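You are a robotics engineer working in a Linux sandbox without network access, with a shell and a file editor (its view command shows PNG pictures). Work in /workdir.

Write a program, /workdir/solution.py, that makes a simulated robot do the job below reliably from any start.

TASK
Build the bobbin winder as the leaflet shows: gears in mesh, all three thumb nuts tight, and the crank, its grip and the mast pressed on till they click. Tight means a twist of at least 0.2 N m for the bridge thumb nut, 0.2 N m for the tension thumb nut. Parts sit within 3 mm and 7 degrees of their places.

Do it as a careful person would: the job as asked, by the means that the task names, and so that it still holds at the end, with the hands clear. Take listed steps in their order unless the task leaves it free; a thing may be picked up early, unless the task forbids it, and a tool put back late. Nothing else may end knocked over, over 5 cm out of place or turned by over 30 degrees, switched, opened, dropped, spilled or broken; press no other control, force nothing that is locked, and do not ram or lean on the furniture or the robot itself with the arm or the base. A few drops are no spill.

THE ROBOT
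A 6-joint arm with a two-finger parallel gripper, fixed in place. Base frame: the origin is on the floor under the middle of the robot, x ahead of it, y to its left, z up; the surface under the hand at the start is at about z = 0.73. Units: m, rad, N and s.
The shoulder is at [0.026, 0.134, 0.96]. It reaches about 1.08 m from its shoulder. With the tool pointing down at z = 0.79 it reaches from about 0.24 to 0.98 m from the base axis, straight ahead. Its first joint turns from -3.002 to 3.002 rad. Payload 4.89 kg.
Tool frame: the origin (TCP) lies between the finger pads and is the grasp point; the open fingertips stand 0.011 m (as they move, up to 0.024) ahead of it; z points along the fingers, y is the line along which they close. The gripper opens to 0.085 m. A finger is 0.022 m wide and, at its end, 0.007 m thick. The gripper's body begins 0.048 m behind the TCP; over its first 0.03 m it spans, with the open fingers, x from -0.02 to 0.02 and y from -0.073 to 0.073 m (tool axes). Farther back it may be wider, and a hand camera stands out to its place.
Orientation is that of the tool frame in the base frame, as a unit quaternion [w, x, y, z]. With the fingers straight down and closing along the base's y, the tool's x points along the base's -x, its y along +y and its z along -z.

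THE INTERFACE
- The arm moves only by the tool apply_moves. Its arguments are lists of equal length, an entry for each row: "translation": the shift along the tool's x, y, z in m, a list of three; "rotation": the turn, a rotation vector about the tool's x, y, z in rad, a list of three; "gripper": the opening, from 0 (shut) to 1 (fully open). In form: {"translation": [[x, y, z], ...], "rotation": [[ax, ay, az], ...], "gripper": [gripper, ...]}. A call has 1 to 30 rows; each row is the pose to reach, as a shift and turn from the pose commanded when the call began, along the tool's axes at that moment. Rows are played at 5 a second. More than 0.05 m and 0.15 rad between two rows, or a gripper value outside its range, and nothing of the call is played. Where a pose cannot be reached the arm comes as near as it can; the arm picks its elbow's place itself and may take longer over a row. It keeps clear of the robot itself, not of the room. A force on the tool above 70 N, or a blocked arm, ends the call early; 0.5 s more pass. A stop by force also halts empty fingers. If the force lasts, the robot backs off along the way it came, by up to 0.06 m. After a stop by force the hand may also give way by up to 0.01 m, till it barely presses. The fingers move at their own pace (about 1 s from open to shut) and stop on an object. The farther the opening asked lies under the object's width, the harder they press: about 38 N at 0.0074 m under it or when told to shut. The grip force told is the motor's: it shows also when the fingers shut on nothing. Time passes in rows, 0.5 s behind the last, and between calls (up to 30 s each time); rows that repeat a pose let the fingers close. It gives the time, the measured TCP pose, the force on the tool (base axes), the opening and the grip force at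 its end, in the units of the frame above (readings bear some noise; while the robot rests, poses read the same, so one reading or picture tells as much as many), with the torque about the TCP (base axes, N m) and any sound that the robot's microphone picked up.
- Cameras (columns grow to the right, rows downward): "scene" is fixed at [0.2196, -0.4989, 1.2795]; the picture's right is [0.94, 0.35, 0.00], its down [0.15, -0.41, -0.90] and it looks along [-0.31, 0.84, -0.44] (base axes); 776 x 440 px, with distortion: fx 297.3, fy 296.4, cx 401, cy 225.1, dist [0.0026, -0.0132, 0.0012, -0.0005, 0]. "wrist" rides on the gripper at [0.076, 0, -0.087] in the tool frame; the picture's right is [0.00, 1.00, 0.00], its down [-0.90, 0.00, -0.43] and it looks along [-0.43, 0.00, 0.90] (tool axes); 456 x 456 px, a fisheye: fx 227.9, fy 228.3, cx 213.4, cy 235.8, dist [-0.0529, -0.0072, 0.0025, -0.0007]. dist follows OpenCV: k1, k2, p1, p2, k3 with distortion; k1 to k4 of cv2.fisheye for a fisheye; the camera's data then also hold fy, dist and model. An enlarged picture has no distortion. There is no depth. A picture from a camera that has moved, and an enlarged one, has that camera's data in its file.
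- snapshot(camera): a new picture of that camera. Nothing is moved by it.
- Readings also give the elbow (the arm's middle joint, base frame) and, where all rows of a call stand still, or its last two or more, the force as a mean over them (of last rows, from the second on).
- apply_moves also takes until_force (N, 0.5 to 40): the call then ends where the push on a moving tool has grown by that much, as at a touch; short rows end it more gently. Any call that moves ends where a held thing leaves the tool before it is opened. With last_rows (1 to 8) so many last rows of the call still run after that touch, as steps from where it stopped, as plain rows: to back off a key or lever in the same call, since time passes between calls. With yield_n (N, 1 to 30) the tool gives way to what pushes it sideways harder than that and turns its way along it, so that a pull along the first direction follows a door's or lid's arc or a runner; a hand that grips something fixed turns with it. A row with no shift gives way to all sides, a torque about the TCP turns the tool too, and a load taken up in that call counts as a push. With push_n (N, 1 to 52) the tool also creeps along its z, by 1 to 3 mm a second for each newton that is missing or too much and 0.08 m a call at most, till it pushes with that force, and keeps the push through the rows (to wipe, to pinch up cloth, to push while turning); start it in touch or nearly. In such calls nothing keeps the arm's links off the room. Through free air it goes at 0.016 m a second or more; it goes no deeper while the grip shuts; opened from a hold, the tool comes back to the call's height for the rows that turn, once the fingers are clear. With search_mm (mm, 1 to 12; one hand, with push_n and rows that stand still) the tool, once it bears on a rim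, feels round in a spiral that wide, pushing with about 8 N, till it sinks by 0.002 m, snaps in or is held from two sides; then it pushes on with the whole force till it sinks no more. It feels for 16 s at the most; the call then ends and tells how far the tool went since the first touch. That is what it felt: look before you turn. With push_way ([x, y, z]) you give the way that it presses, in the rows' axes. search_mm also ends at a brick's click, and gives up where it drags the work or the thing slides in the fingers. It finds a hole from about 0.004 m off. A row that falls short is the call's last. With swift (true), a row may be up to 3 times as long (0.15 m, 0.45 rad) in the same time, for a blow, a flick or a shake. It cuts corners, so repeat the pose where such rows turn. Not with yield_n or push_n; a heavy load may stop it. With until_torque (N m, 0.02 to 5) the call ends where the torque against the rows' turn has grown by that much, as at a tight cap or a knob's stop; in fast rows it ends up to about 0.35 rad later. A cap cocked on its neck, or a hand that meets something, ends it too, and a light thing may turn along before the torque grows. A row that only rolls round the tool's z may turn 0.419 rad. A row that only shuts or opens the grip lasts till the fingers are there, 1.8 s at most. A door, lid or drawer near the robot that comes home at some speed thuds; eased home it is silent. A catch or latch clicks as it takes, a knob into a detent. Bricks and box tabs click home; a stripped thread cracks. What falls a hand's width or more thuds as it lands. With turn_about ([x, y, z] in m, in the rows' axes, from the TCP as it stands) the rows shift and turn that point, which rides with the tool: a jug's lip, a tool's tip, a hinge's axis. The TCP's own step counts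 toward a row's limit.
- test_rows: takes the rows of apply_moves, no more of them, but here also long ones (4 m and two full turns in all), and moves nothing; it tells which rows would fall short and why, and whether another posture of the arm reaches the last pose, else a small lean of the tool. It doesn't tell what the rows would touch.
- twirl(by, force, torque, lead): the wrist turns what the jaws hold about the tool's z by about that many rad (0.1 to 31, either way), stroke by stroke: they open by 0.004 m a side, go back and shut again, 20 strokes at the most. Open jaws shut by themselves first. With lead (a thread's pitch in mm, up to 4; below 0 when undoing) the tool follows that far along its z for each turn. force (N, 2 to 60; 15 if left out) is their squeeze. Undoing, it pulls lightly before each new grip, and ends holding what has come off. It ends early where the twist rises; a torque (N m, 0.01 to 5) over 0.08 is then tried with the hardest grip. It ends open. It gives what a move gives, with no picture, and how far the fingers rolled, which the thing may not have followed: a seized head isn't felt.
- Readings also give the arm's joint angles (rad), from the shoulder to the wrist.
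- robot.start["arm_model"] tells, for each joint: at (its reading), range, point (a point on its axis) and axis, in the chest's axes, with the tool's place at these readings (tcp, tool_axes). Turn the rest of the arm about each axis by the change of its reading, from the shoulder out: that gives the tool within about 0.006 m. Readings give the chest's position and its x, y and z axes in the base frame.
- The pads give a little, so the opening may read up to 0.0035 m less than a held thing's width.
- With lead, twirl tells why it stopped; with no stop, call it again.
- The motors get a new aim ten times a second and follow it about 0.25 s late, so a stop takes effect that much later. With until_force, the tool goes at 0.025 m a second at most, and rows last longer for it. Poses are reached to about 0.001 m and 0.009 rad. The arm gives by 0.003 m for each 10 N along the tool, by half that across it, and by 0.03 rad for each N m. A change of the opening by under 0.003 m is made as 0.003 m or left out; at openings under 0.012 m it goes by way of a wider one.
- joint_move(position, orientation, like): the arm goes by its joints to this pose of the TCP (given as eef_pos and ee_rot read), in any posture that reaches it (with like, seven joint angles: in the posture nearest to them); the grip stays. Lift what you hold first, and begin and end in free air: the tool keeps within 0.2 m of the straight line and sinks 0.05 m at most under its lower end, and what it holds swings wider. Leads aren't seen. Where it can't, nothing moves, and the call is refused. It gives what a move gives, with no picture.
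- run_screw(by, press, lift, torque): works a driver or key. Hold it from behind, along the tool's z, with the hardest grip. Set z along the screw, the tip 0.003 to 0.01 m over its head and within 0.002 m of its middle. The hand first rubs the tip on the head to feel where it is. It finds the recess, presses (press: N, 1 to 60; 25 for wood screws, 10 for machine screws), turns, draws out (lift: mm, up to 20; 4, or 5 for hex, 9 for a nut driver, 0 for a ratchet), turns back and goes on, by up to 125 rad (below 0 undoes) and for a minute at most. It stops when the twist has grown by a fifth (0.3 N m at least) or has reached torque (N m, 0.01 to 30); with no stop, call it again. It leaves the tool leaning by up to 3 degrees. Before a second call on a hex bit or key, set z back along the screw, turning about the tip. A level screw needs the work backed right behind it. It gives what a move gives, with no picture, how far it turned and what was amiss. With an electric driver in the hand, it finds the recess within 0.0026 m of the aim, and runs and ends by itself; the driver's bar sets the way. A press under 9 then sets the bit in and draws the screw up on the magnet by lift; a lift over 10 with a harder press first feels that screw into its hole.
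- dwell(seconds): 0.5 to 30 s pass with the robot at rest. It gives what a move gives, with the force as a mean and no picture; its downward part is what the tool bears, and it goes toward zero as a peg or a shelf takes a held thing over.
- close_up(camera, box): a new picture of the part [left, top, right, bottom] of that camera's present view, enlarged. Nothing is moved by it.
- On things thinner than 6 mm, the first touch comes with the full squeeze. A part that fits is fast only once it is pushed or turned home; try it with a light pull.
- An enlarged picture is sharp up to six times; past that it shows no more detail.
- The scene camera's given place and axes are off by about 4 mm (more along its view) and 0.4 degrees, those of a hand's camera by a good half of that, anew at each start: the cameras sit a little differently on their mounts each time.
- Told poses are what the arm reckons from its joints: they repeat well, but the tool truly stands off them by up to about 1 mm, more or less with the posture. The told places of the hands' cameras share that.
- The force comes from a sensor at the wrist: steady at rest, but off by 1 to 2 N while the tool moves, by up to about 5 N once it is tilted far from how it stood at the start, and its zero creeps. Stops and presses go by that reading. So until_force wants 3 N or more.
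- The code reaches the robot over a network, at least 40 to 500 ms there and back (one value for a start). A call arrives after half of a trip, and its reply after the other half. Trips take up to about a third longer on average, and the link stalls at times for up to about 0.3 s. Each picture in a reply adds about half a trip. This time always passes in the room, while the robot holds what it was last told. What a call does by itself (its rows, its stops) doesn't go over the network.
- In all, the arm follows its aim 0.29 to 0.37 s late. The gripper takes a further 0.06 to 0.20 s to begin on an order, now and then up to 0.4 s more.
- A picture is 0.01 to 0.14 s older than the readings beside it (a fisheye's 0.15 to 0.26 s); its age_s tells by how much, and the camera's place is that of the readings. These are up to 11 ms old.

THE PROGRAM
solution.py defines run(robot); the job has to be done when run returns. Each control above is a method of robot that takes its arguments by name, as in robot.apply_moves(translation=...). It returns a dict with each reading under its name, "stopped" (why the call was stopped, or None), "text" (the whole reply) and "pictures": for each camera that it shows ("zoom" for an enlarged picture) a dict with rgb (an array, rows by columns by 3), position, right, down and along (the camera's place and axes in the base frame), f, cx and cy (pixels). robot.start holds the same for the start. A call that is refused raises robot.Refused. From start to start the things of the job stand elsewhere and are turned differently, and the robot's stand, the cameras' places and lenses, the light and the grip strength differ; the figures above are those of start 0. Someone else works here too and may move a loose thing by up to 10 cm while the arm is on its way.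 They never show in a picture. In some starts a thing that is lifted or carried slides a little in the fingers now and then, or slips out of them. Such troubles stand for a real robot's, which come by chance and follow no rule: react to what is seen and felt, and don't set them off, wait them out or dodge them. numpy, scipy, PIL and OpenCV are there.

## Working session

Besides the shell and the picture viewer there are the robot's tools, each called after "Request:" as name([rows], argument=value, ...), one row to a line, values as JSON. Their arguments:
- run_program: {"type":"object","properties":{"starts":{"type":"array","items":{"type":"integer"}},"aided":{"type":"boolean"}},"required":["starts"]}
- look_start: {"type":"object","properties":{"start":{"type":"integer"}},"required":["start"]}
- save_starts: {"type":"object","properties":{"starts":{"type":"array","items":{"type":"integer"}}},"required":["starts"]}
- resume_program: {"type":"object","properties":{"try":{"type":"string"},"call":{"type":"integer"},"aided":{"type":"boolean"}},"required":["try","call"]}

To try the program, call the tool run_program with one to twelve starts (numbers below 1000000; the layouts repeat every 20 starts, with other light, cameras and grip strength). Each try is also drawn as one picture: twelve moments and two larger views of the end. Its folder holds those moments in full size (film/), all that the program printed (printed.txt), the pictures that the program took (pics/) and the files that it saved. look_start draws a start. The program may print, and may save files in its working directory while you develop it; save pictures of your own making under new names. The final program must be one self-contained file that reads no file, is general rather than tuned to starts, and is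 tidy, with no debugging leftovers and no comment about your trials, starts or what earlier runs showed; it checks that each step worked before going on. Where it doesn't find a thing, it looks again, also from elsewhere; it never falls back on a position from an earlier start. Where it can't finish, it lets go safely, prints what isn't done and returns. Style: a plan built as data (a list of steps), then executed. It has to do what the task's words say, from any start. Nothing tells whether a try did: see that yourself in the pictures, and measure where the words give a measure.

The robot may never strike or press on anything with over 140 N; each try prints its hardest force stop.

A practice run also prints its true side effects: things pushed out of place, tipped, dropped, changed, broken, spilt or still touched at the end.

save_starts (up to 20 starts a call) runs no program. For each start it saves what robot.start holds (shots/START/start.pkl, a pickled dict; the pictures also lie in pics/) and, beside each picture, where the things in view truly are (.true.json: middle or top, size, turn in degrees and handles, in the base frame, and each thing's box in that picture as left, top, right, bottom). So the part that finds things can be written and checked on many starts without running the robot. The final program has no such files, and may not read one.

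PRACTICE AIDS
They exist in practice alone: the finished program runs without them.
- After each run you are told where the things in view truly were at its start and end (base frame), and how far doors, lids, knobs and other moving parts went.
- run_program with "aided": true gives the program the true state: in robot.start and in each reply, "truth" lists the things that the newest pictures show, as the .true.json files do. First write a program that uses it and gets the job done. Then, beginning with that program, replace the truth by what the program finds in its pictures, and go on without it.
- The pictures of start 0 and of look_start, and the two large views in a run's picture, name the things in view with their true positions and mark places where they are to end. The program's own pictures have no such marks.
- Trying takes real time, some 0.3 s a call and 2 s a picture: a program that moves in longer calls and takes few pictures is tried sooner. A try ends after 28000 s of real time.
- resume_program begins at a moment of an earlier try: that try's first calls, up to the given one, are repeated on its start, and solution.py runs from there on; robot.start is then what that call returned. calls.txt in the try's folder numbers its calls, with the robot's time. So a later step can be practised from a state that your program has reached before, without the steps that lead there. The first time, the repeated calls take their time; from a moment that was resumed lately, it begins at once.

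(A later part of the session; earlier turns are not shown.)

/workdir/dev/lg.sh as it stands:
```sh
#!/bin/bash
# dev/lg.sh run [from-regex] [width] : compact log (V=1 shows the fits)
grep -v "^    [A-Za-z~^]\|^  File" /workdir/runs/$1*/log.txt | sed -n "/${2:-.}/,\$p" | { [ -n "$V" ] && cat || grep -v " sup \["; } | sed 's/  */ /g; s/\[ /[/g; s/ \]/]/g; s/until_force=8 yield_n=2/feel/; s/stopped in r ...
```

Request:
resume_program(try="runs/017_start3", call=172)

```text
start 3: the program ran to its end; ended at 758 s after 63 calls; force stops 0; side effects: none; picture: runs/020_start3/film.png
truly, at the start (base frame, m): winder base middle [0.376, 0.397, 0.765], turned 145.0 degrees; large gear middle [0.705, 0.238, 0.762], turned -63.0 degrees; middle gear middle [0.606, 0.215, 0.748], turned -42.0 degrees; spindle gear middle [0.654, 0.172, 0.755], turned -42.0 degrees; bridge spacer middle [0.558, 0.175, 0.744], turned -42.0 degrees; bridge spacer middle [0.6, 0.138, 0.744], turned -42.0 degrees; gear bridge middle [0.549, 0.25, 0.748], turned 48.0 degrees; bare steel bobbin middle [0.03, 0.594, 0.743], turned -115.0 degrees; tension disc middle [0.161, 0.592, 0.747], turned -45.0 degrees; tension disc middle [0.211, 0.541, 0.747], turned -45.0 degrees; tension felt middle [0.11, 0.643, 0.747], turned -45.0 degrees; tension spring middle [0.186, 0.786, 0.737], turned 91.0 degrees; cone holder middle [0.196, 0.651, 0.753], turned -94.0 degrees; small thread cone middle [0.325, 0.752, 0.769], turned -1.0 degrees; bridge thumb nut middle [0.602, 0.067, 0.744], turned 75.0 degrees; bridge thumb nut middle [0.113, 0.556, 0.744], turned 112.0 degrees
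truly, at the end (base frame, m): winder base middle [0.375, 0.397, 0.765], turned 145.0 degrees; large gear middle [0.316, 0.438, 0.772], turned -15.0 degrees; middle gear middle [0.36, 0.407, 0.758], turned -55.0 degrees; spindle gear middle [0.385, 0.39, 0.765], turned -37.0 degrees; gear bridge middle [0.342, 0.42, 0.763], turned 145.0 degrees; bare steel bobbin middle [0.03, 0.594, 0.743], turned -115.0 degrees; tension disc middle [0.161, 0.592, 0.747], turned -45.0 degrees; tension disc middle [0.211, 0.541, 0.747], turned -45.0 degrees; tension felt middle [0.11, 0.643, 0.747], turned -45.0 degrees; tension spring middle [0.186, 0.786, 0.737], turned 91.0 degrees; cone holder middle [0.196, 0.651, 0.753], turned -94.0 degrees; small thread cone middle [0.325, 0.752, 0.769], turned -1.0 degrees; bridge thumb nut middle [0.413, 0.37, 0.773], turned 87.0 degrees; bridge thumb nut middle [0.27, 0.469, 0.773], turned 68.0 degrees; winder crank middle [0.298, 0.442, 0.8], turned 165.0 degrees; crank grip middle [0.279, 0.447, 0.813], turned 43.0 degrees
```

```bash
cd /workdir; V=1 dev/lg.sh 020 . 200
```

```text
== crank #172 t=634.5 real 0
 sight_host o001 d [-0.05 0.32 0.01] rot [-0.01 -0. 0.] sup [0.76] z 746.7
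 host [70.38 0.31 0.71] yaw -70.2 tilt 0.0
 locate o002 d [1.16 -0.11 1.45] rot [-0.07 -3.29 -0.4] sup [0.31] z 736.9
 grasp [542.98 102.8 737.23] yaw 90.2 tilt 1.8 sc 0.53 cost 0.65 gap 34 pitch 0 roll 1.65 [4. 0. 27.59]
 measure o003 d [0.01 0.24 -0.14] rot [-0.01 -0.04 -0.03] sup [0.43, 0.61] z 735.6
 measure o005 d [0.1 -0.71 0.] rot [-0. -0. 0.11] sup [0.52, 0.66] z 737.0
 measure o007 d [0.12 -0.98 0.] rot [-0. -0. 0.14] sup [0.52, 0.66] z 737.0
 measured True [543.08 102.08 737.] yaw 90.3 tilt 0.0 sc 0.67
 #180 t 650.7 z 765.0 gap 24.0 gf 43.9 F [0. 0.6 0.7] Tz 0.0 
 fit o009 d [0.15 -0.26 0.] rot [0.02 0.06 -0.62] sup [0.72] z 737.0
 held [3.81 -0.44 27.73] tilt 0.3 yaw 179.6 sc 0.72
 sight_base o010 d [0.09 0.21 0.] rot [0. 0. -0.02] sup [0.94] z 746.0
 fit o011 d [0.31 -0.19 0.] rot [0.01 0.03 -0.72] sup [0.37] z 803.2
 fit o012 d [0. 0.13 0.07] rot [0.08 -0.56 0.34] sup [0.8] z 803.4
 held [4.25 -0.26 27.54] tilt 2.5 yaw 179.9 sc 0.80
 #186 feel t 662.5 z 816.4 gap 24.0 gf 43.8 F [0.3 0. 0.7] Tz 0.01 STOP: touch 
 left 2.00 side [1.35 -0.06]
 #187 t 663.9 z 816.4 gap 34.6 gf 0.0 F [-0.2 0.6 0.3] Tz 0.0 
 height o013 d [0.11 -0.07 0.14] rot [0.06 0.09 0.02] sup [0.85] z 788.0
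 height o014 d [0.12 -0.07 -1.15] rot [0.06 0.08 0.02] sup [0.85] z 788.0
 height 1.24 yaw 19.8
 #191 t 668.8 z 857.0 gap 0.0 gf 31.5 F [-0.4 0.6 0.2] Tz -0.02 
 #193 until_force=4 t 673.2 z 825.1 gap 0.0 gf 34.0 F [-0.1 0.2 1.2] Tz 0.0 STOP: touch 
 #194 push_n=50 t 676.0 z 823.4 gap 0.0 gf 33.6 F [-7. -6.4 48.4] Tz 0.0 heard: snap
 #196 t 680.0 z 838.0 gap 44.5 gf 0.1 F [0.1 0.5 0.] Tz -0.03 
 height o015 d [0.17 0.09 0.22] rot [-0.09 0.31 -0.03] sup [0.77] z 786.3
 height o016 d [0.03 0.14 -1.98] rot [-0.23 0.09 -0.05] sup [0.35] z 787.5
 height -0.43 yaw 19.8
== crank grip #197 t=680.0 real 49
 sight_host o017 d [0.12 0.04 -0.] rot [0. 0. 0.02] sup [0.91] z 786.7
 host [70. -0.06 40.71] yaw 19.8 tilt 0.0
 locate o018 d [0.19 0.07 0.48] rot [4.97 2.08 -0.41] sup [0.74] z 745.0
 grasp [696.86 154.81 744.99] yaw 9.0 tilt 91.8 sc 0.51 cost 5.00 gap 27 pitch 60 roll 0.66 [-9.72 0. 27.7]
 measure o019 d [-0.23 -0.46 -0.14] rot [0.77 2.26 0.5] sup [0.32, 0.75] z 747.9
 measured True [696.61 154.41 747.9] yaw 107.3 tilt 90.4 sc 0.47
 #205 t 699.7 z 767.0 gap 21.8 gf 43.6 F [-0.1 0.7 2.1] Tz -0.07 
 fit o021 d [0.11 -0.27 0.] rot [0. 0.02 0.04] sup [0.71] z 748.0
 held [-9.03 -0.27 27.67] tilt 59.7 yaw -1.6 sc 0.71
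 set down
 #209 until_force=4 t 710.5 z 759.2 gap 21.8 gf 43.6 F [-0.4 -1.2 2.] Tz 0.09 STOP: touch 
 #210 t 712.1 z 759.2 gap 32.3 gf 0.1 F [-0.5 -1.4 1.9] Tz 0.1 
 locate o022 d [-0.18 0.09 0.] rot [-0. 0. -0.] sup [0.76] z 737.0
 grasp [666.56 147.31 737.] yaw -90.0 tilt 0.0 sc 0.45 cost 0.12 gap 32 pitch 0 roll 1.29 [0. 0. 34.7]
 measure o023 d [-0.26 -0.01 0.02] rot [-0.07 0.43 -0.05] sup [0.72, 0.63] z 736.2
 measure o025 d [-0.12 -0.02 -0.] rot [-0.01 0.01 -0.] sup [0.75, 0.45] z 737.0
 measure o027 d [0.17 -0.01 -0.] rot [-0.01 0.01 -0.] sup [0.75, 0.45] z 737.0
 measured True [666.44 147.29 737.] yaw -90.0 tilt 0.0 sc 0.54
 #217 t 725.1 z 772.0 gap 20.5 gf 42.5 F [-0.4 0.4 0.4] Tz 0.0 
 fit o029 d [-0.17 0.03 0.] rot [-0. -0.05 0.17] sup [0.65] z 737.0
 held [0.95 -0.22 34.89] tilt 0.1 yaw -14.7 sc 0.65
 sight_base o030 d [0. 0. 0.] rot [0. 0. 0.] sup [0.0] z 746.0
 fit o031 d [-0.06 0.03 0.] rot [-0. -0.06 0.18] sup [0.71] z 821.2
 held [0.9 -0.19 34.89] tilt 0.2 yaw -14.5 sc 0.71
 #223 feel t 737.5 z 835.6 gap 20.5 gf 42.1 F [-3.2 0.7 7.7] Tz 0.0 
 left 0.00 side [0.33 -0.12]
 #224 t 739.6 z 835.7 gap 31.7 gf 0.1 F [-0.4 0.6 0.2] Tz 0.0 
 height o032 d [-0.37 -0.22 0.5] rot [0.53 -0.88 1.13] sup [0.35] z 802.3
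 height o033 d [-0.37 -0.23 -0.79] rot [0.54 -0.87 1.46] sup [0.36] z 802.3
 height 1.60 yaw 166.1
 #228 t 744.5 z 868.2 gap 0.0 gf 35.0 F [-0.2 0.5 0.] Tz -0.03 
 #230 until_force=4 t 748.9 z 851.9 gap 0.0 gf 35.6 F [-0.2 0.3 1.3] Tz 0.0 STOP: touch 
 #231 push_n=50 t 751.7 z 849.8 gap 0.0 gf 34.2 F [-5.9 -5.5 50.3] Tz -0.02 heard: snap
 #232 t 753.3 z 850.7 gap 0.0 gf 35.3 F [2.1 1.9 5.9] Tz 0.02 
 #233 t 755.8 z 850.8 gap 42.2 gf 0.0 F [-0.4 0.2 0.4] Tz 0.0 
 height o034 d [-0.36 -0.22 0.77] rot [0.51 -1.01 0.15] sup [0.43] z 800.1
 height o035 d [-0.34 -0.22 -2.94] rot [0.51 -0.94 0.03] sup [0.4] z 800.2
 height -0.58 yaw 166.3
end real 130
```

```bash
cd /workdir && ls && ls dev runs && wc -l dev/*.py && cat dev/build.py
```

```text
dev
pics
runs
shots
solution.py
start0
tmp
dev:
arm.py
bench.py
build.py
build.sh
debug.py
exp1.py
explib.py
find.py
fitlib.py
lg.sh
measure.py
mock.py
mont.py
parts.py
resume.sh
stitch.py
vision.py
x1.py

runs:
002_start1
003_start0
004_start0
005_start0
006_start0
007_start0
007_start1
008_start0
008_start1
008_start2
008_start3
008_start4
008_start5
008_start6
008_start7
008_start8
008_start9
009_start10
009_start11
009_start12
009_start13
009_start14
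009_start15
009_start16
009_start17
009_start18
009_start19
010_start0
010_start9
011_start0
011_start9
012_start0
013_start0
014_start0
015_start0
015_start2
015_start3
016_start2
017_start2
017_start3
018_start3
019_start3
020_start3
   205 dev/arm.py
   154 dev/bench.py
   589 dev/build.py
    99 dev/debug.py
    31 dev/exp1.py
    22 dev/explib.py
   143 dev/find.py
    66 dev/fitlib.py
    32 dev/measure.py
    25 dev/mock.py
     6 dev/mont.py
   135 dev/parts.py
    25 dev/stitch.py
   480 dev/vision.py
    19 dev/x1.py
  2031 total


# ----------------------------------------------------------------------------- the plan

@dataclass(frozen=True)
class Step:
    """One part and its place on a host: the base or an earlier step's part (mm, in the host's frame)."""
    name: str
    kind: Kind
    host: str
    place: tuple
    rise: float             # how far above its place the part begins to go over something
    finish: str = 'set'     # 'set', 'screw' or 'press'
    yaw: float = 0.0        # in the base's frame


def on_post(name, kind, post, z, finish='set', yaw=0.0):
    x, y, height = POSTS[post][:3]
    return Step(name, kind, 'base', (x, y, z), height - z, finish, yaw)


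PLAN = [
    on_post('spindle gear', SPINDLE_GEAR, 'spindle', 0.5),
    on_post('large gear', LARGE_GEAR, 'large', 0.5),
    on_post('middle gear', MIDDLE_GEAR, 'middle', 0.5, yaw=np.pi / 18),
    on_post('left spacer', SPACER, 'left stud', 0),
    on_post('right spacer', SPACER, 'right stud', 0),
    Step('bridge', BRIDGE, 'base', (39, 0, 14), 36),
    on_post('left thumb nut', BLACK_NUT, 'left stud', 20, 'screw'),
    on_post('right thumb nut', BLACK_NUT, 'right stud', 20, 'screw'),
    Step('crank', CRANK, 'large gear', (0, 0, 40), 9, 'press'),
    Step('crank grip', GRIP, 'crank', (THROW, 0, 14), 13, 'press'),
    on_post('felt', FELT, 'tension', 10),
    on_post('lower disc', DISC, 'tension', 14),
    on_post('upper disc', DISC, 'tension', 18.3),
    on_post('spring', SPRING, 'tension', 22.5),
    on_post('tension thumb nut', BRASS_NUT, 'tension', 37.5, 'screw'),
    on_post('cone holder', HOLDER, 'cone', 0),
    Step('thread cone', CONE, 'cone holder', (0, 0, 4), 28),
    Step('bobbin', BOBBIN, 'spindle gear', (0, 0, 21.5), 16),
    on_post('thread mast', MAST, 'mast', 0, 'press'),
]
SHORT = {'set': 1.8 * MM, 'screw': 8 * MM, 'press': 4 * MM}     # how far above its place a part may stop at first
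SEATED = 2.4 * MM
THREAD_PITCH, TWIST, PRESS = 1.0, 0.3, 50                       # mm, N m, N
ATTEMPTS = 6


# ----------------------------------------------------------------------------- the builder

TRAVEL_ROOM = 0.014
APPROACH = 0.035
LEVEL = np.radians(5)
GRID = np.radians(15)
# how far a pose may be off when it is fitted to a picture: three shifts (m) and three turns (rad)
STANDING = np.array([2, 2, 0.02, 1, 1, 50]) * MM
LEANING = np.array([2, 2, 3, 100, 100, 50]) * MM
GRIPPED = np.array([1, 1, 0.02, 2, 2, 50]) * MM
SLID = np.array([0.15, 1, 4, 5, 50, 50]) * MM
ON_POST = np.array([0.1, 0.1, 3, 5, 5, 50]) * MM


@dataclass
class Grasp:
    hold: Pose      # the part's pose in the tool's frame
    gap: float      # the opening with which the fingers come and go
    cost: float


def crowding(clearances):
    """A cost for coming close to things; infinite for touching one."""
    return np.inf if clearances.min() < 0.3 * MM else float(np.exp(-clearances / (4 * MM)).sum())


def approach(tool, length=APPROACH):
    return [tool.shifted(-tool.axis * back) for back in np.arange(0, length + MM, 0.005)]


def standoff(kind):
    """How far back from its grasp the fingertips are well clear of a part."""
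    _, z, depth, _ = kind.hold
    return (kind.size[2] - z + depth) * MM + 0.018


class Builder:
    def __init__(self, robot):
        self.arm = Arm(robot)
        self.bench = None
        self.held = None        # the part in the fingers, with its pose in the tool's frame
        self.wanted = []
        self.last_seen = {}

    # ------------------------------------------------------------------------- getting about

    def clearances(self, tools, gap, without=None, held=None):
        hand = hand_balls(gap)
        if held:
            hull = held.pose.at(held.kind.shape.hull)
            hand = np.vstack([hand, np.c_[hull, np.zeros(len(hull))]])
        cloud = [np.c_[tool.at(hand[:, :3]), hand[:, 3]] for tool in tools]
        return self.bench.clearances(np.vstack(cloud + [Posture(t.p, t.axis).balls for t in tools]), without)

    def free_height(self, tool, z, gap):
        """The lowest height from z up at which the hand, with what it holds, has room to travel."""
        while z < 1.08:
            over = Pose((*tool.p[:2], z), tool.R)
            lack = TRAVEL_ROOM - min(self.clearances([over], g, held=self.held).min() for g in {self.arm.gap, gap} - {None})
            if lack < 0:
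                break
            z += lack + 0.003
        return z

    def travel(self, goal, gap=None):
        """Goes across to the goal, no higher than the things on the way call for."""
        start = self.arm.pose
        count = 3 + int(np.linalg.norm(goal.p - start.p) / 0.015 + abs(wrist_roll(goal) - wrist_roll(start)) / 0.15)
        way = between(start, goal, np.linspace(0, 1, count))
        low = min(start.p[2], goal.p[2])
        heights = np.array([self.free_height(tool, low, gap) for tool in way])
        heights[[0, -1]] = np.maximum(heights[[0, -1]], (start.p[2], goal.p[2]))
        heights = np.minimum(np.maximum.accumulate(heights), np.maximum.accumulate(heights[::-1])[::-1])
        apart = np.abs(np.subtract.outer(np.arange(count), np.arange(count)))
        heights = (heights - 0.012 * np.clip(apart - 2, 0, None)).max(1)
        way = [Pose((*tool.p[:2], z), tool.R) for tool, z in zip(way, heights)]
        self.arm.follow(straight(start, way[0]), way, straight(way[-1], goal), gap=gap)

    def stand_over(self, point, height, yaw, gap=FULL_GAP):
        """Brings the camera as nearly over a point, and the hand as near to this yaw, as it can."""
        inward = unit((SHOULDER - point) * (1, 1, 0))
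        options = [(pull * 30 + rise * 10 + abs(off), pull, rise, off) for pull in np.arange(0, 0.3, 0.03)
                   for rise in np.arange(0, 0.2, 0.03) for off in np.arange(-5, 7) * np.pi / 6]
        for _, pull, rise, off in sorted(options):
            axes = hand_axes(yaw + off)
            tool = Pose(point + pull * inward + (height + rise) * EZ - axes @ CAMERA_MOUNT.p, axes)
            if reachable(tool) and self.clearances([tool], gap).min() > TRAVEL_ROOM:
                return self.travel(tool, gap)
        raise Trouble('there is no place to look from')

    def screens(self, without=None):
        tool = self.arm.pose
        return (self.bench.assembly(without) + [part.body for part in self.bench.loose if part is not without]
                + [(finger_screen(self.arm.gap), tool)] + ([(self.held.kind.shape, tool @ self.held.pose)] if self.held else []))

    # ------------------------------------------------------------------------- taking stock

    def survey(self):
        arm = self.arm
        yaw = np.pi / 4
        high = Pose(heading(yaw) * 0.55 + 1.25 * EZ, hand_axes(yaw))
        arm.move(Pose((*arm.pose.p[:2], 1.1), arm.pose.R), high, gap=FULL_GAP)
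        picture = arm.robot.snapshot(camera='wrist')['pictures']['wrist']

        def overview():
            view = View(picture, told_pose(picture), arm.balance)
            return TopView([view], heading(yaw) * 0.636 + TRAY_Z * EZ, 0.7, 0.0025, yaw - np.pi / 2)
        arm.balance = white_balance(overview())
        self.bench = Bench(overview())
        self.find_base()
        self.calibrate()
        tops = []
        for i, tray in enumerate(self.bench.trays):
            tops.append(self.scan(tray.pose.p + 0.03 * self.bench.frame.R[:, 0]))
            self.bench.trays[i] = Tray(tops[-1], patches(opened(BLUE.mask(tops[-1].image), 5))[0])
        self.bench.take_stock(tops, self.wanted)

    def missing(self):
        kinds = list(self.wanted)
        for part in self.bench.loose:
            kinds.remove(part.kind)
        return kinds

    def search(self, kind):
        """Looks over the bench, first where the part was last, till one of this kind shows."""
        bench = self.bench
        near = self.last_seen.get(kind, bench.frame.p)
        stations = [bench.front.at((x, y, 0)) for x in (0.15, 0.36) for y in np.linspace(-1, 1, 4) * (bench.spread + 0.12)]
        for centre in [near] + sorted(stations, key=lambda centre: np.linalg.norm(centre - near)):
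            top = self.scan(centre * (1, 1, 0) + TRAY_Z * EZ)
            bench.review(top)
            bench.take_stock([top], self.missing())
            if any(part.kind is kind for part in bench.loose):
                return
        raise Trouble(f'the {kind.name} is not to be found')

    def scan(self, centre):
        self.stand_over(centre, 0.42, self.bench.frame.yaw)
        return self.arm.scan(centre * (1, 1, 0) + PLATE_Z * EZ, 0.24, 3)

    def find_base(self):
        bench = self.bench
        self.stand_over(bench.base.p, 0.36, bench.frame.yaw)
        view = self.arm.look(bench.base.p, 0.17)
        fits = []
        for end in (0, np.pi):
            tries = [slide_search(BASE, upright(bench.base.p, bench.base.yaw + end + off), view, (EX, EY), 0.025)
                     for off in np.radians(np.arange(-6, 6.1, 1))]
            pose = refine(BASE, max(tries, key=lambda t: t[0])[1], [view], np.array([0.005, 0.005, 0, 0, 0, 0.03]),
                          reaches=(4, 2, 1.5, 1))
            marks = slide_search(POST_SET, pose, view, (EX, EY), 0.004)
            fits.append((marks[0], pose))
        bench.base = max(fits, key=lambda fit: fit[0])[1]

    def calibrate(self):
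        bench, arm = self.bench, self.arm
        views, poses = [], []
        for roll, over, spots in ((0, -1, (-0.085, 0)), (1.3, 1, (0, 0.098)), (2.6, -1, (-0.085, 0)),
                                  (0, 1, (0, 0.098)), (-1.3, -1, (-0.085, 0)), (-2.6, 1, (0, 0.098))):
            tool = Posture(bench.base.at([0.06 * over, 0, 0.16]), -EZ).tool(roll)
            self.travel(tool.shifted(-0.03 * tool.R[:, 0]))
            for x in spots:
                view = arm.look(bench.base.at([x, 0, 0.02]), 0.065)
                screens = [(finger_screen(arm.gap), arm.pose)]
                pose = slide_search(POST_SET, bench.base, view, (EX, EY), 0.007, screens)[1]
                pose = refine(POST_SET, pose, [view], np.array([0.003, 0.003, 0.003, 0, 0, 0.01]), screens)
                if support(POST_SET, pose, [view], screens) > 0.35:
                    views.append(view)
                    poses.append(pose)
        if len(views) < 5:
            raise Trouble('the posts of the base cannot be made out')
        arm.mount_error, bench.base = calibrate(POST_SET, poses, views, PLATE_Z)

    # ------------------------------------------------------------------------- picking up

    def placements(self, step, hold):
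        """The tool's poses that put a part, held so, in its place."""
        seat = self.seat(step)
        period = step.kind.period or GRID
        turns = np.arange(round(2 * np.pi / period)) * period
        return [(angle, seat @ upright((0, 0, 0), angle) @ hold.inverse()) for angle in turns]

    def best_placement(self, step, grasp, roll):
        best = np.inf, 0
        for angle, tool in sorted(self.placements(step, grasp.hold), key=lambda p: abs(wrist_roll(p[1]) - roll)):
            cost = 0.08 * abs(wrist_roll(tool) - roll)
            if cost < best[0] - 0.1 and reachable(tool):
                best = min(best, (cost + crowding(self.clearances(approach(tool, 0.02), grasp.gap)), angle))
        return best

    def choose_grasp(self, part, step):
        kind = part.kind
        x, z, depth, width = np.array(kind.hold) * MM
        up, roll = part.pose.R[2], wrist_roll(self.arm.pose)
        askew = part.pose.tilt > LEVEL
        first = bearing(up) if askew else -part.pose.yaw
        yaws = (0, np.pi) if kind.period > np.pi else first + np.arange(24) * GRID
        options = []
        for pitch in np.radians([0, *[s * a for a in (12, 24, 36, 48, 60, 75, 90) for s in (-1, 1)]]):
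            for yaw in yaws:
                axes = hand_axes(yaw, pitch)
                world = part.pose.R @ axes
                lean = np.arccos(np.clip(-world[2, 2], -1, 1))
                if lean > 0.9:
                    continue
                base = lean + 2 * abs(world[2, 1]) + (1 + 0.3 * abs(pitch)) * (pitch != 0)
                base += 3 * (pitch > 1.1 or pitch < -0.65) + 0.08 * abs(wrist_roll(Pose(part.middle, world)) - roll)
                for shallow in (0, 1.5 * MM, 3 * MM):
                    for offset in (0, -5 * MM, 5 * MM):
                        tool = Pose((x, 0, z), axes) @ Pose((offset, 0, depth - shallow - tip_reach(width)))
                        for room in (10 * MM, 5 * MM):
                            cost = base + 300 * shallow + 120 * abs(offset) + 0.4 * (room < 10 * MM)
                            options.append(Grasp(tool.inverse(), width + room, cost))
        best = Grasp(None, 0, np.inf)
        for grasp in sorted(options, key=lambda grasp: grasp.cost):
            if grasp.cost >= best.cost - 0.3:
                break
            tool = part.pose @ grasp.hold.inverse()
            if reachable(tool) and reachable(tool.shifted(0.1 * EZ - APPROACH * tool.axis)):
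                grasp.cost += crowding(self.clearances(approach(tool), grasp.gap, part))
                if kind.period > np.pi and grasp.cost < best.cost:
                    grasp.cost += min(3.0, self.best_placement(step, grasp, wrist_roll(tool))[0])
                best = min(best, grasp, key=lambda grasp: grasp.cost)
        if best.hold is None:
            raise Trouble(f'the fingers cannot get at the {kind.name}')
        return best

    def locate(self, part):
        """Looks at a loose part from above; gives that view, or None if the part is not there."""
        kind, arm = part.kind, self.arm
        self.stand_over(part.middle, 0.12 + 1.6 * part.radius, bearing(-arm.pose.R[:, 0]))
        top = arm.scan(part.middle, 0.025 + part.radius, 1)
        screens = self.screens(part)
        pose = slide_search(kind.shape, part.pose, top, (EX, EY), 0.005, screens)[1]
        pose = refine(kind.shape, pose, [top], LEANING if pose.tilt > LEVEL else STANDING, screens)
        seen = [Part(kind, pose, likeness(kind, pose, [top], screens))]
< truncated lines 374-383 >
...self, part, top, grasp):
        """Adds a look from over the grasp to the one from above; tells whether the two agree."""
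        kind, screens = part.kind, self.screens(part)
        tool = part.pose @ grasp.hold.inverse()
        self.travel(tool.shifted(-tool.axis * standoff(kind)), grasp.gap)
        views = [top, self.arm.look(part.middle, 0.012 + part.radius)]
        screens = screens[:-1] + self.screens(part)[-1:]
        free = slide_search(kind.shape, part.pose, views[1], [unit(top.pose.p - part.middle)], 0.012, screens)[1]
        free = refine(kind.shape, free, views, LEANING, screens)
        fits = [(likeness(kind, free, views, screens), free)]
        level = self.bench.floor(part.middle) or BENCH_Z
        for z in {level, level + kind.raised * MM} if min(free.tilt, part.pose.tilt) < 0.25 else ():
            for start in (part.pose, free):
                pose = refine(kind.shape, upright((*start.p[:2], z), start.yaw), views, STANDING, screens)
                fits.append((likeness(kind, pose, views, screens) + 0.08, pose))
        part.score, part.pose = max(fits, key=lambda fit: fit[0])
        return likeness(kind, part.pose, views[1:], screens) > LIKELY

    def pick(self, part, grasp):
        arm, kind = self.arm, part.kind
        tool = part.pose @ grasp.hold.inverse()
        way = tool.axis * standoff(kind)
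        if arm.feel(tool.shifted(-way), way, 0.004, 6):
            raise Trouble(f'the fingers met something on their way to the {kind.name}')
        if not arm.clasp(kind.hold[3] * MM):
            arm.grip(grasp.gap)
            raise Trouble(f'the fingers did not close on the {kind.name}')
        self.bench.loose.remove(part)
        self.held = Part(kind, arm.pose.inverse() @ part.pose)
        self.sight_held(lifted=False)
        arm.move(arm.pose.shifted(0.004 * EZ), arm.pose.shifted(0.016 * EZ), rest=0)

    def sight_held(self, lifted=True):
        """Measures how the part sits in the fingers; once lifted, it may have slid down or turned there."""
        arm, kind = self.arm, self.held.kind
        part = Part(kind, arm.pose @ self.held.pose)
        view = arm.look(part.middle, part.radius + 0.008)
        screens = [(finger_screen(arm.gap), arm.pose)]
        x, y, _ = arm.pose.R.T
        turns = np.arange(-2, 3) * min(kind.outline_period / 5, 0.04) if kind.period else [0]

        def fit(ways, span, tips, slack):
            pinch = Pose(part.pose.at(np.array([kind.hold[0], 0, kind.hold[1]]) * MM))
            starts = [pinch @ Pose(R=turn(y * tip)) @ pinch.inverse() @ part.pose @ upright((0, 0, 0), a)
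                      for tip in tips for a in turns]
            pose = max((slide_search(kind.shape, start, view, ways, span, screens) for start in starts),
                       key=lambda found: found[0])[1]
            pose = refine(kind.shape, pose, [view], slack, screens, reaches=(0.8, 0.5, 0.4), axes=arm.pose.R)
            return support(kind.shape, pose, [view], screens), pose
        score, pose = fit((x, y), 0.0007 if lifted else 0.002, [0], GRIPPED)
        if lifted and score < 0.8 * self.held.score:
            score, pose = max((score + 0.05, pose), fit((EZ, y), 0.008, np.arange(-3, 4) * 0.05, SLID),
                              key=lambda found: found[0])
        self.held = Part(kind, arm.pose.inverse() @ pose, score)

    def set_down(self):
        """Stands the held part on a free spot nearby."""
        arm, bench, held = self.arm, self.bench, self.held
        kind, gap = held.kind, (held.kind.hold[3] + 10) * MM
        radius = kind.size[0] * MM + 0.025
        disc = np.vstack([circle(r, 4)[0] for r in np.arange(5, radius / MM, 8)])
        spots = [bench.front.at((x, y, 0)) for x in np.arange(0.06, 0.36, 0.02) for y in np.arange(-0.5, 0.5, 0.02)]
        for spot in sorted(spots, key=lambda spot: np.linalg.norm(spot - arm.pose.p) + 2 * max(0, np.hypot(*spot[:2]) - 0.75)):
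            level = bench.floor(spot)
            if level not in (BENCH_Z, TRAY_Z):
                continue
            spot[2] = level
            if bench.clearances(np.c_[disc + spot, np.zeros(len(disc))]).min() < 3.5 * MM or any(
                    bench.floor(p) != level for p in disc[::9] + spot):
                continue
            options = []
            for yaw in np.arange(12) * np.pi / 6:
                tool = upright(spot, yaw) @ held.pose.inverse()
                if reachable(tool) and reachable(tool.shifted(0.1 * EZ)):
                    room = self.clearances(approach(tool.shifted(4 * MM * EZ)) + [tool.shifted(0.03 * EZ)], gap)
                    options.append((crowding(room) + 0.1 * abs(wrist_roll(tool) - wrist_roll(arm.pose)), yaw, tool))
            if options and min(options)[0] < 1.5:
                break
        else:
            raise Trouble(f'there is no free spot for the {kind.name}')
        tool = min(options)[2]
        self.travel(tool.shifted(0.02 * EZ))
        arm.feel(tool.shifted(0.02 * EZ), -0.026 * EZ, 0.0015, 4)
        part = Part(kind, upright((*(arm.pose @ held.pose).p[:2], level), min(options)[1]), SURE)
        self.release(gap)
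        bench.loose.append(part)

    def release(self, gap, kind=None):
        kind = kind or self.held.kind
        self.arm.grip(gap)
        self.held = None
        self.arm.move(self.arm.pose.shifted(-self.arm.pose.axis * standoff(kind)))

    def fetch(self, step):
        """Takes a part for this step, upright and square in the fingers."""
        bench, kind = self.bench, step.kind
        for _ in range(8):
            if not any(part.kind is kind for part in bench.loose):
                self.search(kind)
            part = min((part for part in bench.loose if part.kind is kind), key=lambda part: part.pose.tilt - part.score)
            self.last_seen[kind] = part.middle
            top = self.locate(part)
            if top is None:
                bench.loose.remove(part)
                bench.refuted.append(part)
                continue
            grasp = self.choose_grasp(part, step)
            if not self.measure(part, top, grasp):
                continue
            self.pick(part, grasp)
            if part.pose.tilt < LEVEL and grasp.hold.tilt > np.pi - LEVEL:
                return grasp
            self.set_down()
        raise Trouble(f'the {kind.name} cannot be taken up')

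    # ------------------------------------------------------------------------- mounting

    def seat(self, step):
        bench = self.bench
        host = Pose() if step.host == 'base' else bench.mounted[step.host].pose
        yaw = wrap(host.yaw, np.pi / 2) if step.kind is CRANK else step.yaw
        return bench.base @ upright(host.at(np.array(step.place) * MM), yaw)

    def sight_base(self, near):
        """Follows the small shifts of the base, by the posts that show round a point."""
        arm, bench = self.arm, self.bench
        view = arm.look(near + 0.02 * arm.pose.R[:, 0], 0.09)
        screens = self.screens()[2:]
        pose = slide_search(POST_SET, bench.base, view, (EX, EY), 0.003, screens)[1]
        pose = refine(POST_SET, pose, [view], np.array([1, 1, 0, 0, 0, 1]) * MM, screens)
        if support(POST_SET, pose, [view], screens) > 0.35:
            bench.base = pose

    def sight_host(self, step):
        """Measures from above where the part that takes this step's part stands, and how it is turned."""
        arm, bench = self.arm, self.bench
        host = bench.mounted[step.host]
        kind, pose = host.kind, bench.base @ host.pose
        self.stand_over(self.seat(step).p, 0.15, bearing(-arm.pose.R[:, 0]))
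        view = arm.look(Part(kind, pose).middle, host.radius + 0.01)
        screens = self.screens(host)
        turns = np.arange(-12, 13) * 0.035 if kind is CRANK else np.arange(4) * kind.outline_period / 4
        pose = max((slide_search(kind.shape, pose @ upright((0, 0, 0), a), view, (EX, EY), 0.001, screens)
                    for a in turns), key=lambda found: found[0])[1]
        pose = refine(kind.shape, pose, [view], STANDING, screens)
        pose = bench.base.inverse() @ (pose if kind is CRANK else oriented(kind, pose, [view], screens))
        host.pose = upright((*pose.p[:2], host.pose.p[2]), pose.yaw)

    def insert(self, step, angle):
        """Slides the held part over its post; gives how far above its place it stopped."""
        arm = self.arm

        def home():
            return self.seat(step) @ upright((0, 0, 0), angle) @ self.held.pose.inverse()

        def left():
            return arm.pose.p[2] - home().p[2]
        hover = (step.rise + 8) * MM * EZ
        short, astride = SHORT[step.finish], (step.rise - 2.5) * MM
        for _ in range(3):
            self.travel(home().shifted(hover))
            self.sight_base(self.seat(step).p)
            self.sight_held()
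            arm.feel(home().shifted(hover), -hover - 3 * MM * EZ, 0.0015, 8, yield_n=2)
            if left() > astride:
                arm.play([arm.pose] * 5, push_n=9, search_mm=4)
            if left() < astride:
                break
        else:
            raise Trouble(f'the {step.name} does not go over its post')
        sway = min(step.kind.outline_period / 2, 0.2 if step.kind.period < np.pi else 1.2 / step.kind.size[0]) or 0.1
        for push in (5, 20):
            if left() > short:
                pivot = Pose((*self.seat(step).p[:2], 0))
                arm.play([pivot @ upright((0, 0, 0), sway * np.sin(a)) @ pivot.inverse() @ arm.pose
                          for a in np.linspace(0, 2 * np.pi, 15)], push_n=push)
                arm.move(arm.pose.shifted(arm.reply['ft_force'][2] * 0.3 * MM * EZ))
        return left()

    def place(self, step):
        arm, bench = self.arm, self.bench
        if step.host != 'base':
            self.sight_host(step)
        grasp = self.fetch(step)
        grasp.hold = self.held.pose
        cost, angle = self.best_placement(step, grasp, wrist_roll(arm.pose))
        if cost == np.inf:
            raise Trouble(f'there is no room to mount the {step.name}')
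        arm.sounds.clear()
        try:
            self.insert(step, angle)
        except Trouble:
            if arm.holds or np.linalg.norm((arm.pose.p - self.seat(step).p)[:2]) > 0.02:
                raise
        bench.mounted[step.name] = Part(step.kind, bench.base.inverse() @ self.seat(step) @ upright((0, 0, 0), angle))
        self.wanted.remove(step.kind)
        self.release(grasp.gap)

    def height(self, step):
        """Looks how far above its place a part sits on its post; one that is not well on it counts as loose again."""
        arm, bench = self.arm, self.bench
        part = bench.mounted[step.name]
        kind, seat = part.kind, bench.base @ part.pose
        rise = step.rise * MM
        view = arm.look(Part(kind, seat).middle + rise / 2 * EZ, part.radius + 0.006 + rise / 3)
        screens = self.screens(part)
        fits = []
        for middle, span, odds in ((0, SEATED, 1.0), (rise / 2 + SEATED, rise / 2, 0.8)):
            turns = np.arange(-2, 3) * min(kind.outline_period / 5, 0.04) if kind.period else [0]
            pose = max((slide_search(kind.shape, seat @ upright(middle * EZ, a), view, [EZ], span, screens) for a in turns),
                       key=lambda found: found[0])[1]
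            pose = refine(kind.shape, pose, [view], ON_POST, screens)
            fits.append(Part(kind, pose, odds * likeness(kind, pose, [view], screens)))
        seen = max(fits, key=lambda fit: fit.score)
        height = seen.pose.p[2] - seat.p[2]
        if seen.score > LIKELY and -SEATED < height < max(SEATED, SHORT[step.finish] + 1.5 * MM * (step.finish != 'set')):
            part.pose = upright(part.pose.p, seen.pose.yaw - bench.base.yaw)
            return height
        del bench.mounted[step.name]
        self.wanted.append(kind)
        self.last_seen[kind] = seat.p
        bench.loose += [seen] if seen.score > LIKELY else []
        raise Trouble(f'the {step.name} is not down in its place')

    def screw(self, step, height):
        """Runs a thumb nut down its stud till the twist rises."""
        arm, kind = self.arm, step.kind
        _, z, depth, width = np.array(kind.hold) * MM
        grasp = self.seat(step).p + (z - depth + tip_reach(width) + 1.5 * MM) * EZ
        for _ in range(6):
            arm.move(Posture(grasp + max(height, 0) * EZ, -EZ).tool(wrist_roll(arm.pose)), gap=width + 0.01)
            arm.take(arm.robot.twirl(by=31, force=15, torque=TWIST, lead=THREAD_PITCH))
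            height -= arm.reply['fingers rolled'] / (2 * np.pi) * THREAD_PITCH * MM
            if arm.reply['stopped']:
                break
        tight = 'twist' in (arm.reply['stopped'] or '')
        self.release(width + 0.01, kind)
        return tight

    def press(self, step, height):
        """Presses a part home with the tips of the shut fingers; tells whether it has clicked."""
        arm, kind = self.arm, step.kind
        if not arm.sounds:
            top = self.seat(step).p + (height + kind.blot[1] * MM * (kind is CRANK) + kind.size[2] * MM * (kind is not CRANK)) * EZ
            over = Posture(top + (tip_reach(0) + 0.008) * EZ, -EZ).tool(wrist_roll(arm.pose))
            back = arm.pose
            arm.move(Pose((*over.p[:2], max(back.p[2], over.p[2])), over.R), gap=0)
            arm.grip(0)
            arm.move(over)
            if arm.feel(over, -0.014 * EZ, 0.0015, 4):
                arm.play([arm.pose] * 10, push_n=PRESS)
            arm.move(over, back)
            arm.grip(kind.hold[3] * MM + 0.02)
        return bool(arm.sounds)

    def mount(self, step):
        if step.name not in self.bench.mounted:
            self.place(step)
        height = self.height(step)
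        if step.finish != 'set':
            if not getattr(self, step.finish)(step, height):
                raise Trouble(f'the {step.name} is not fast')
            if self.height(step) > SEATED:
                raise Trouble(f'the {step.name} is stuck above its place')

    def recover(self):
        """Gets the hand up and empty after a step has gone wrong."""
        arm = self.arm
        if self.held and not arm.holds:
            self.last_seen[self.held.kind] = arm.pose.p
            self.held = None
        arm.move(arm.pose.shifted(0.03 * EZ))
        if self.held:
            self.set_down()

    def execute(self, plan):
        for step in plan:
            for attempt in range(ATTEMPTS):
                try:
                    if attempt:
                        self.recover()
                    self.mount(step)
                    break
                except Trouble as trouble:
                    print(f'{step.name}: {trouble}')
                    log('TROUBLE', trouble)
            else:
                break
        self.arm.move(self.arm.pose.shifted(0.08 * EZ))


def run(robot):
    builder = Builder(robot)
    builder.wanted = [step.kind for step in PLAN]
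    builder.survey()
    builder.execute(PLAN)
```

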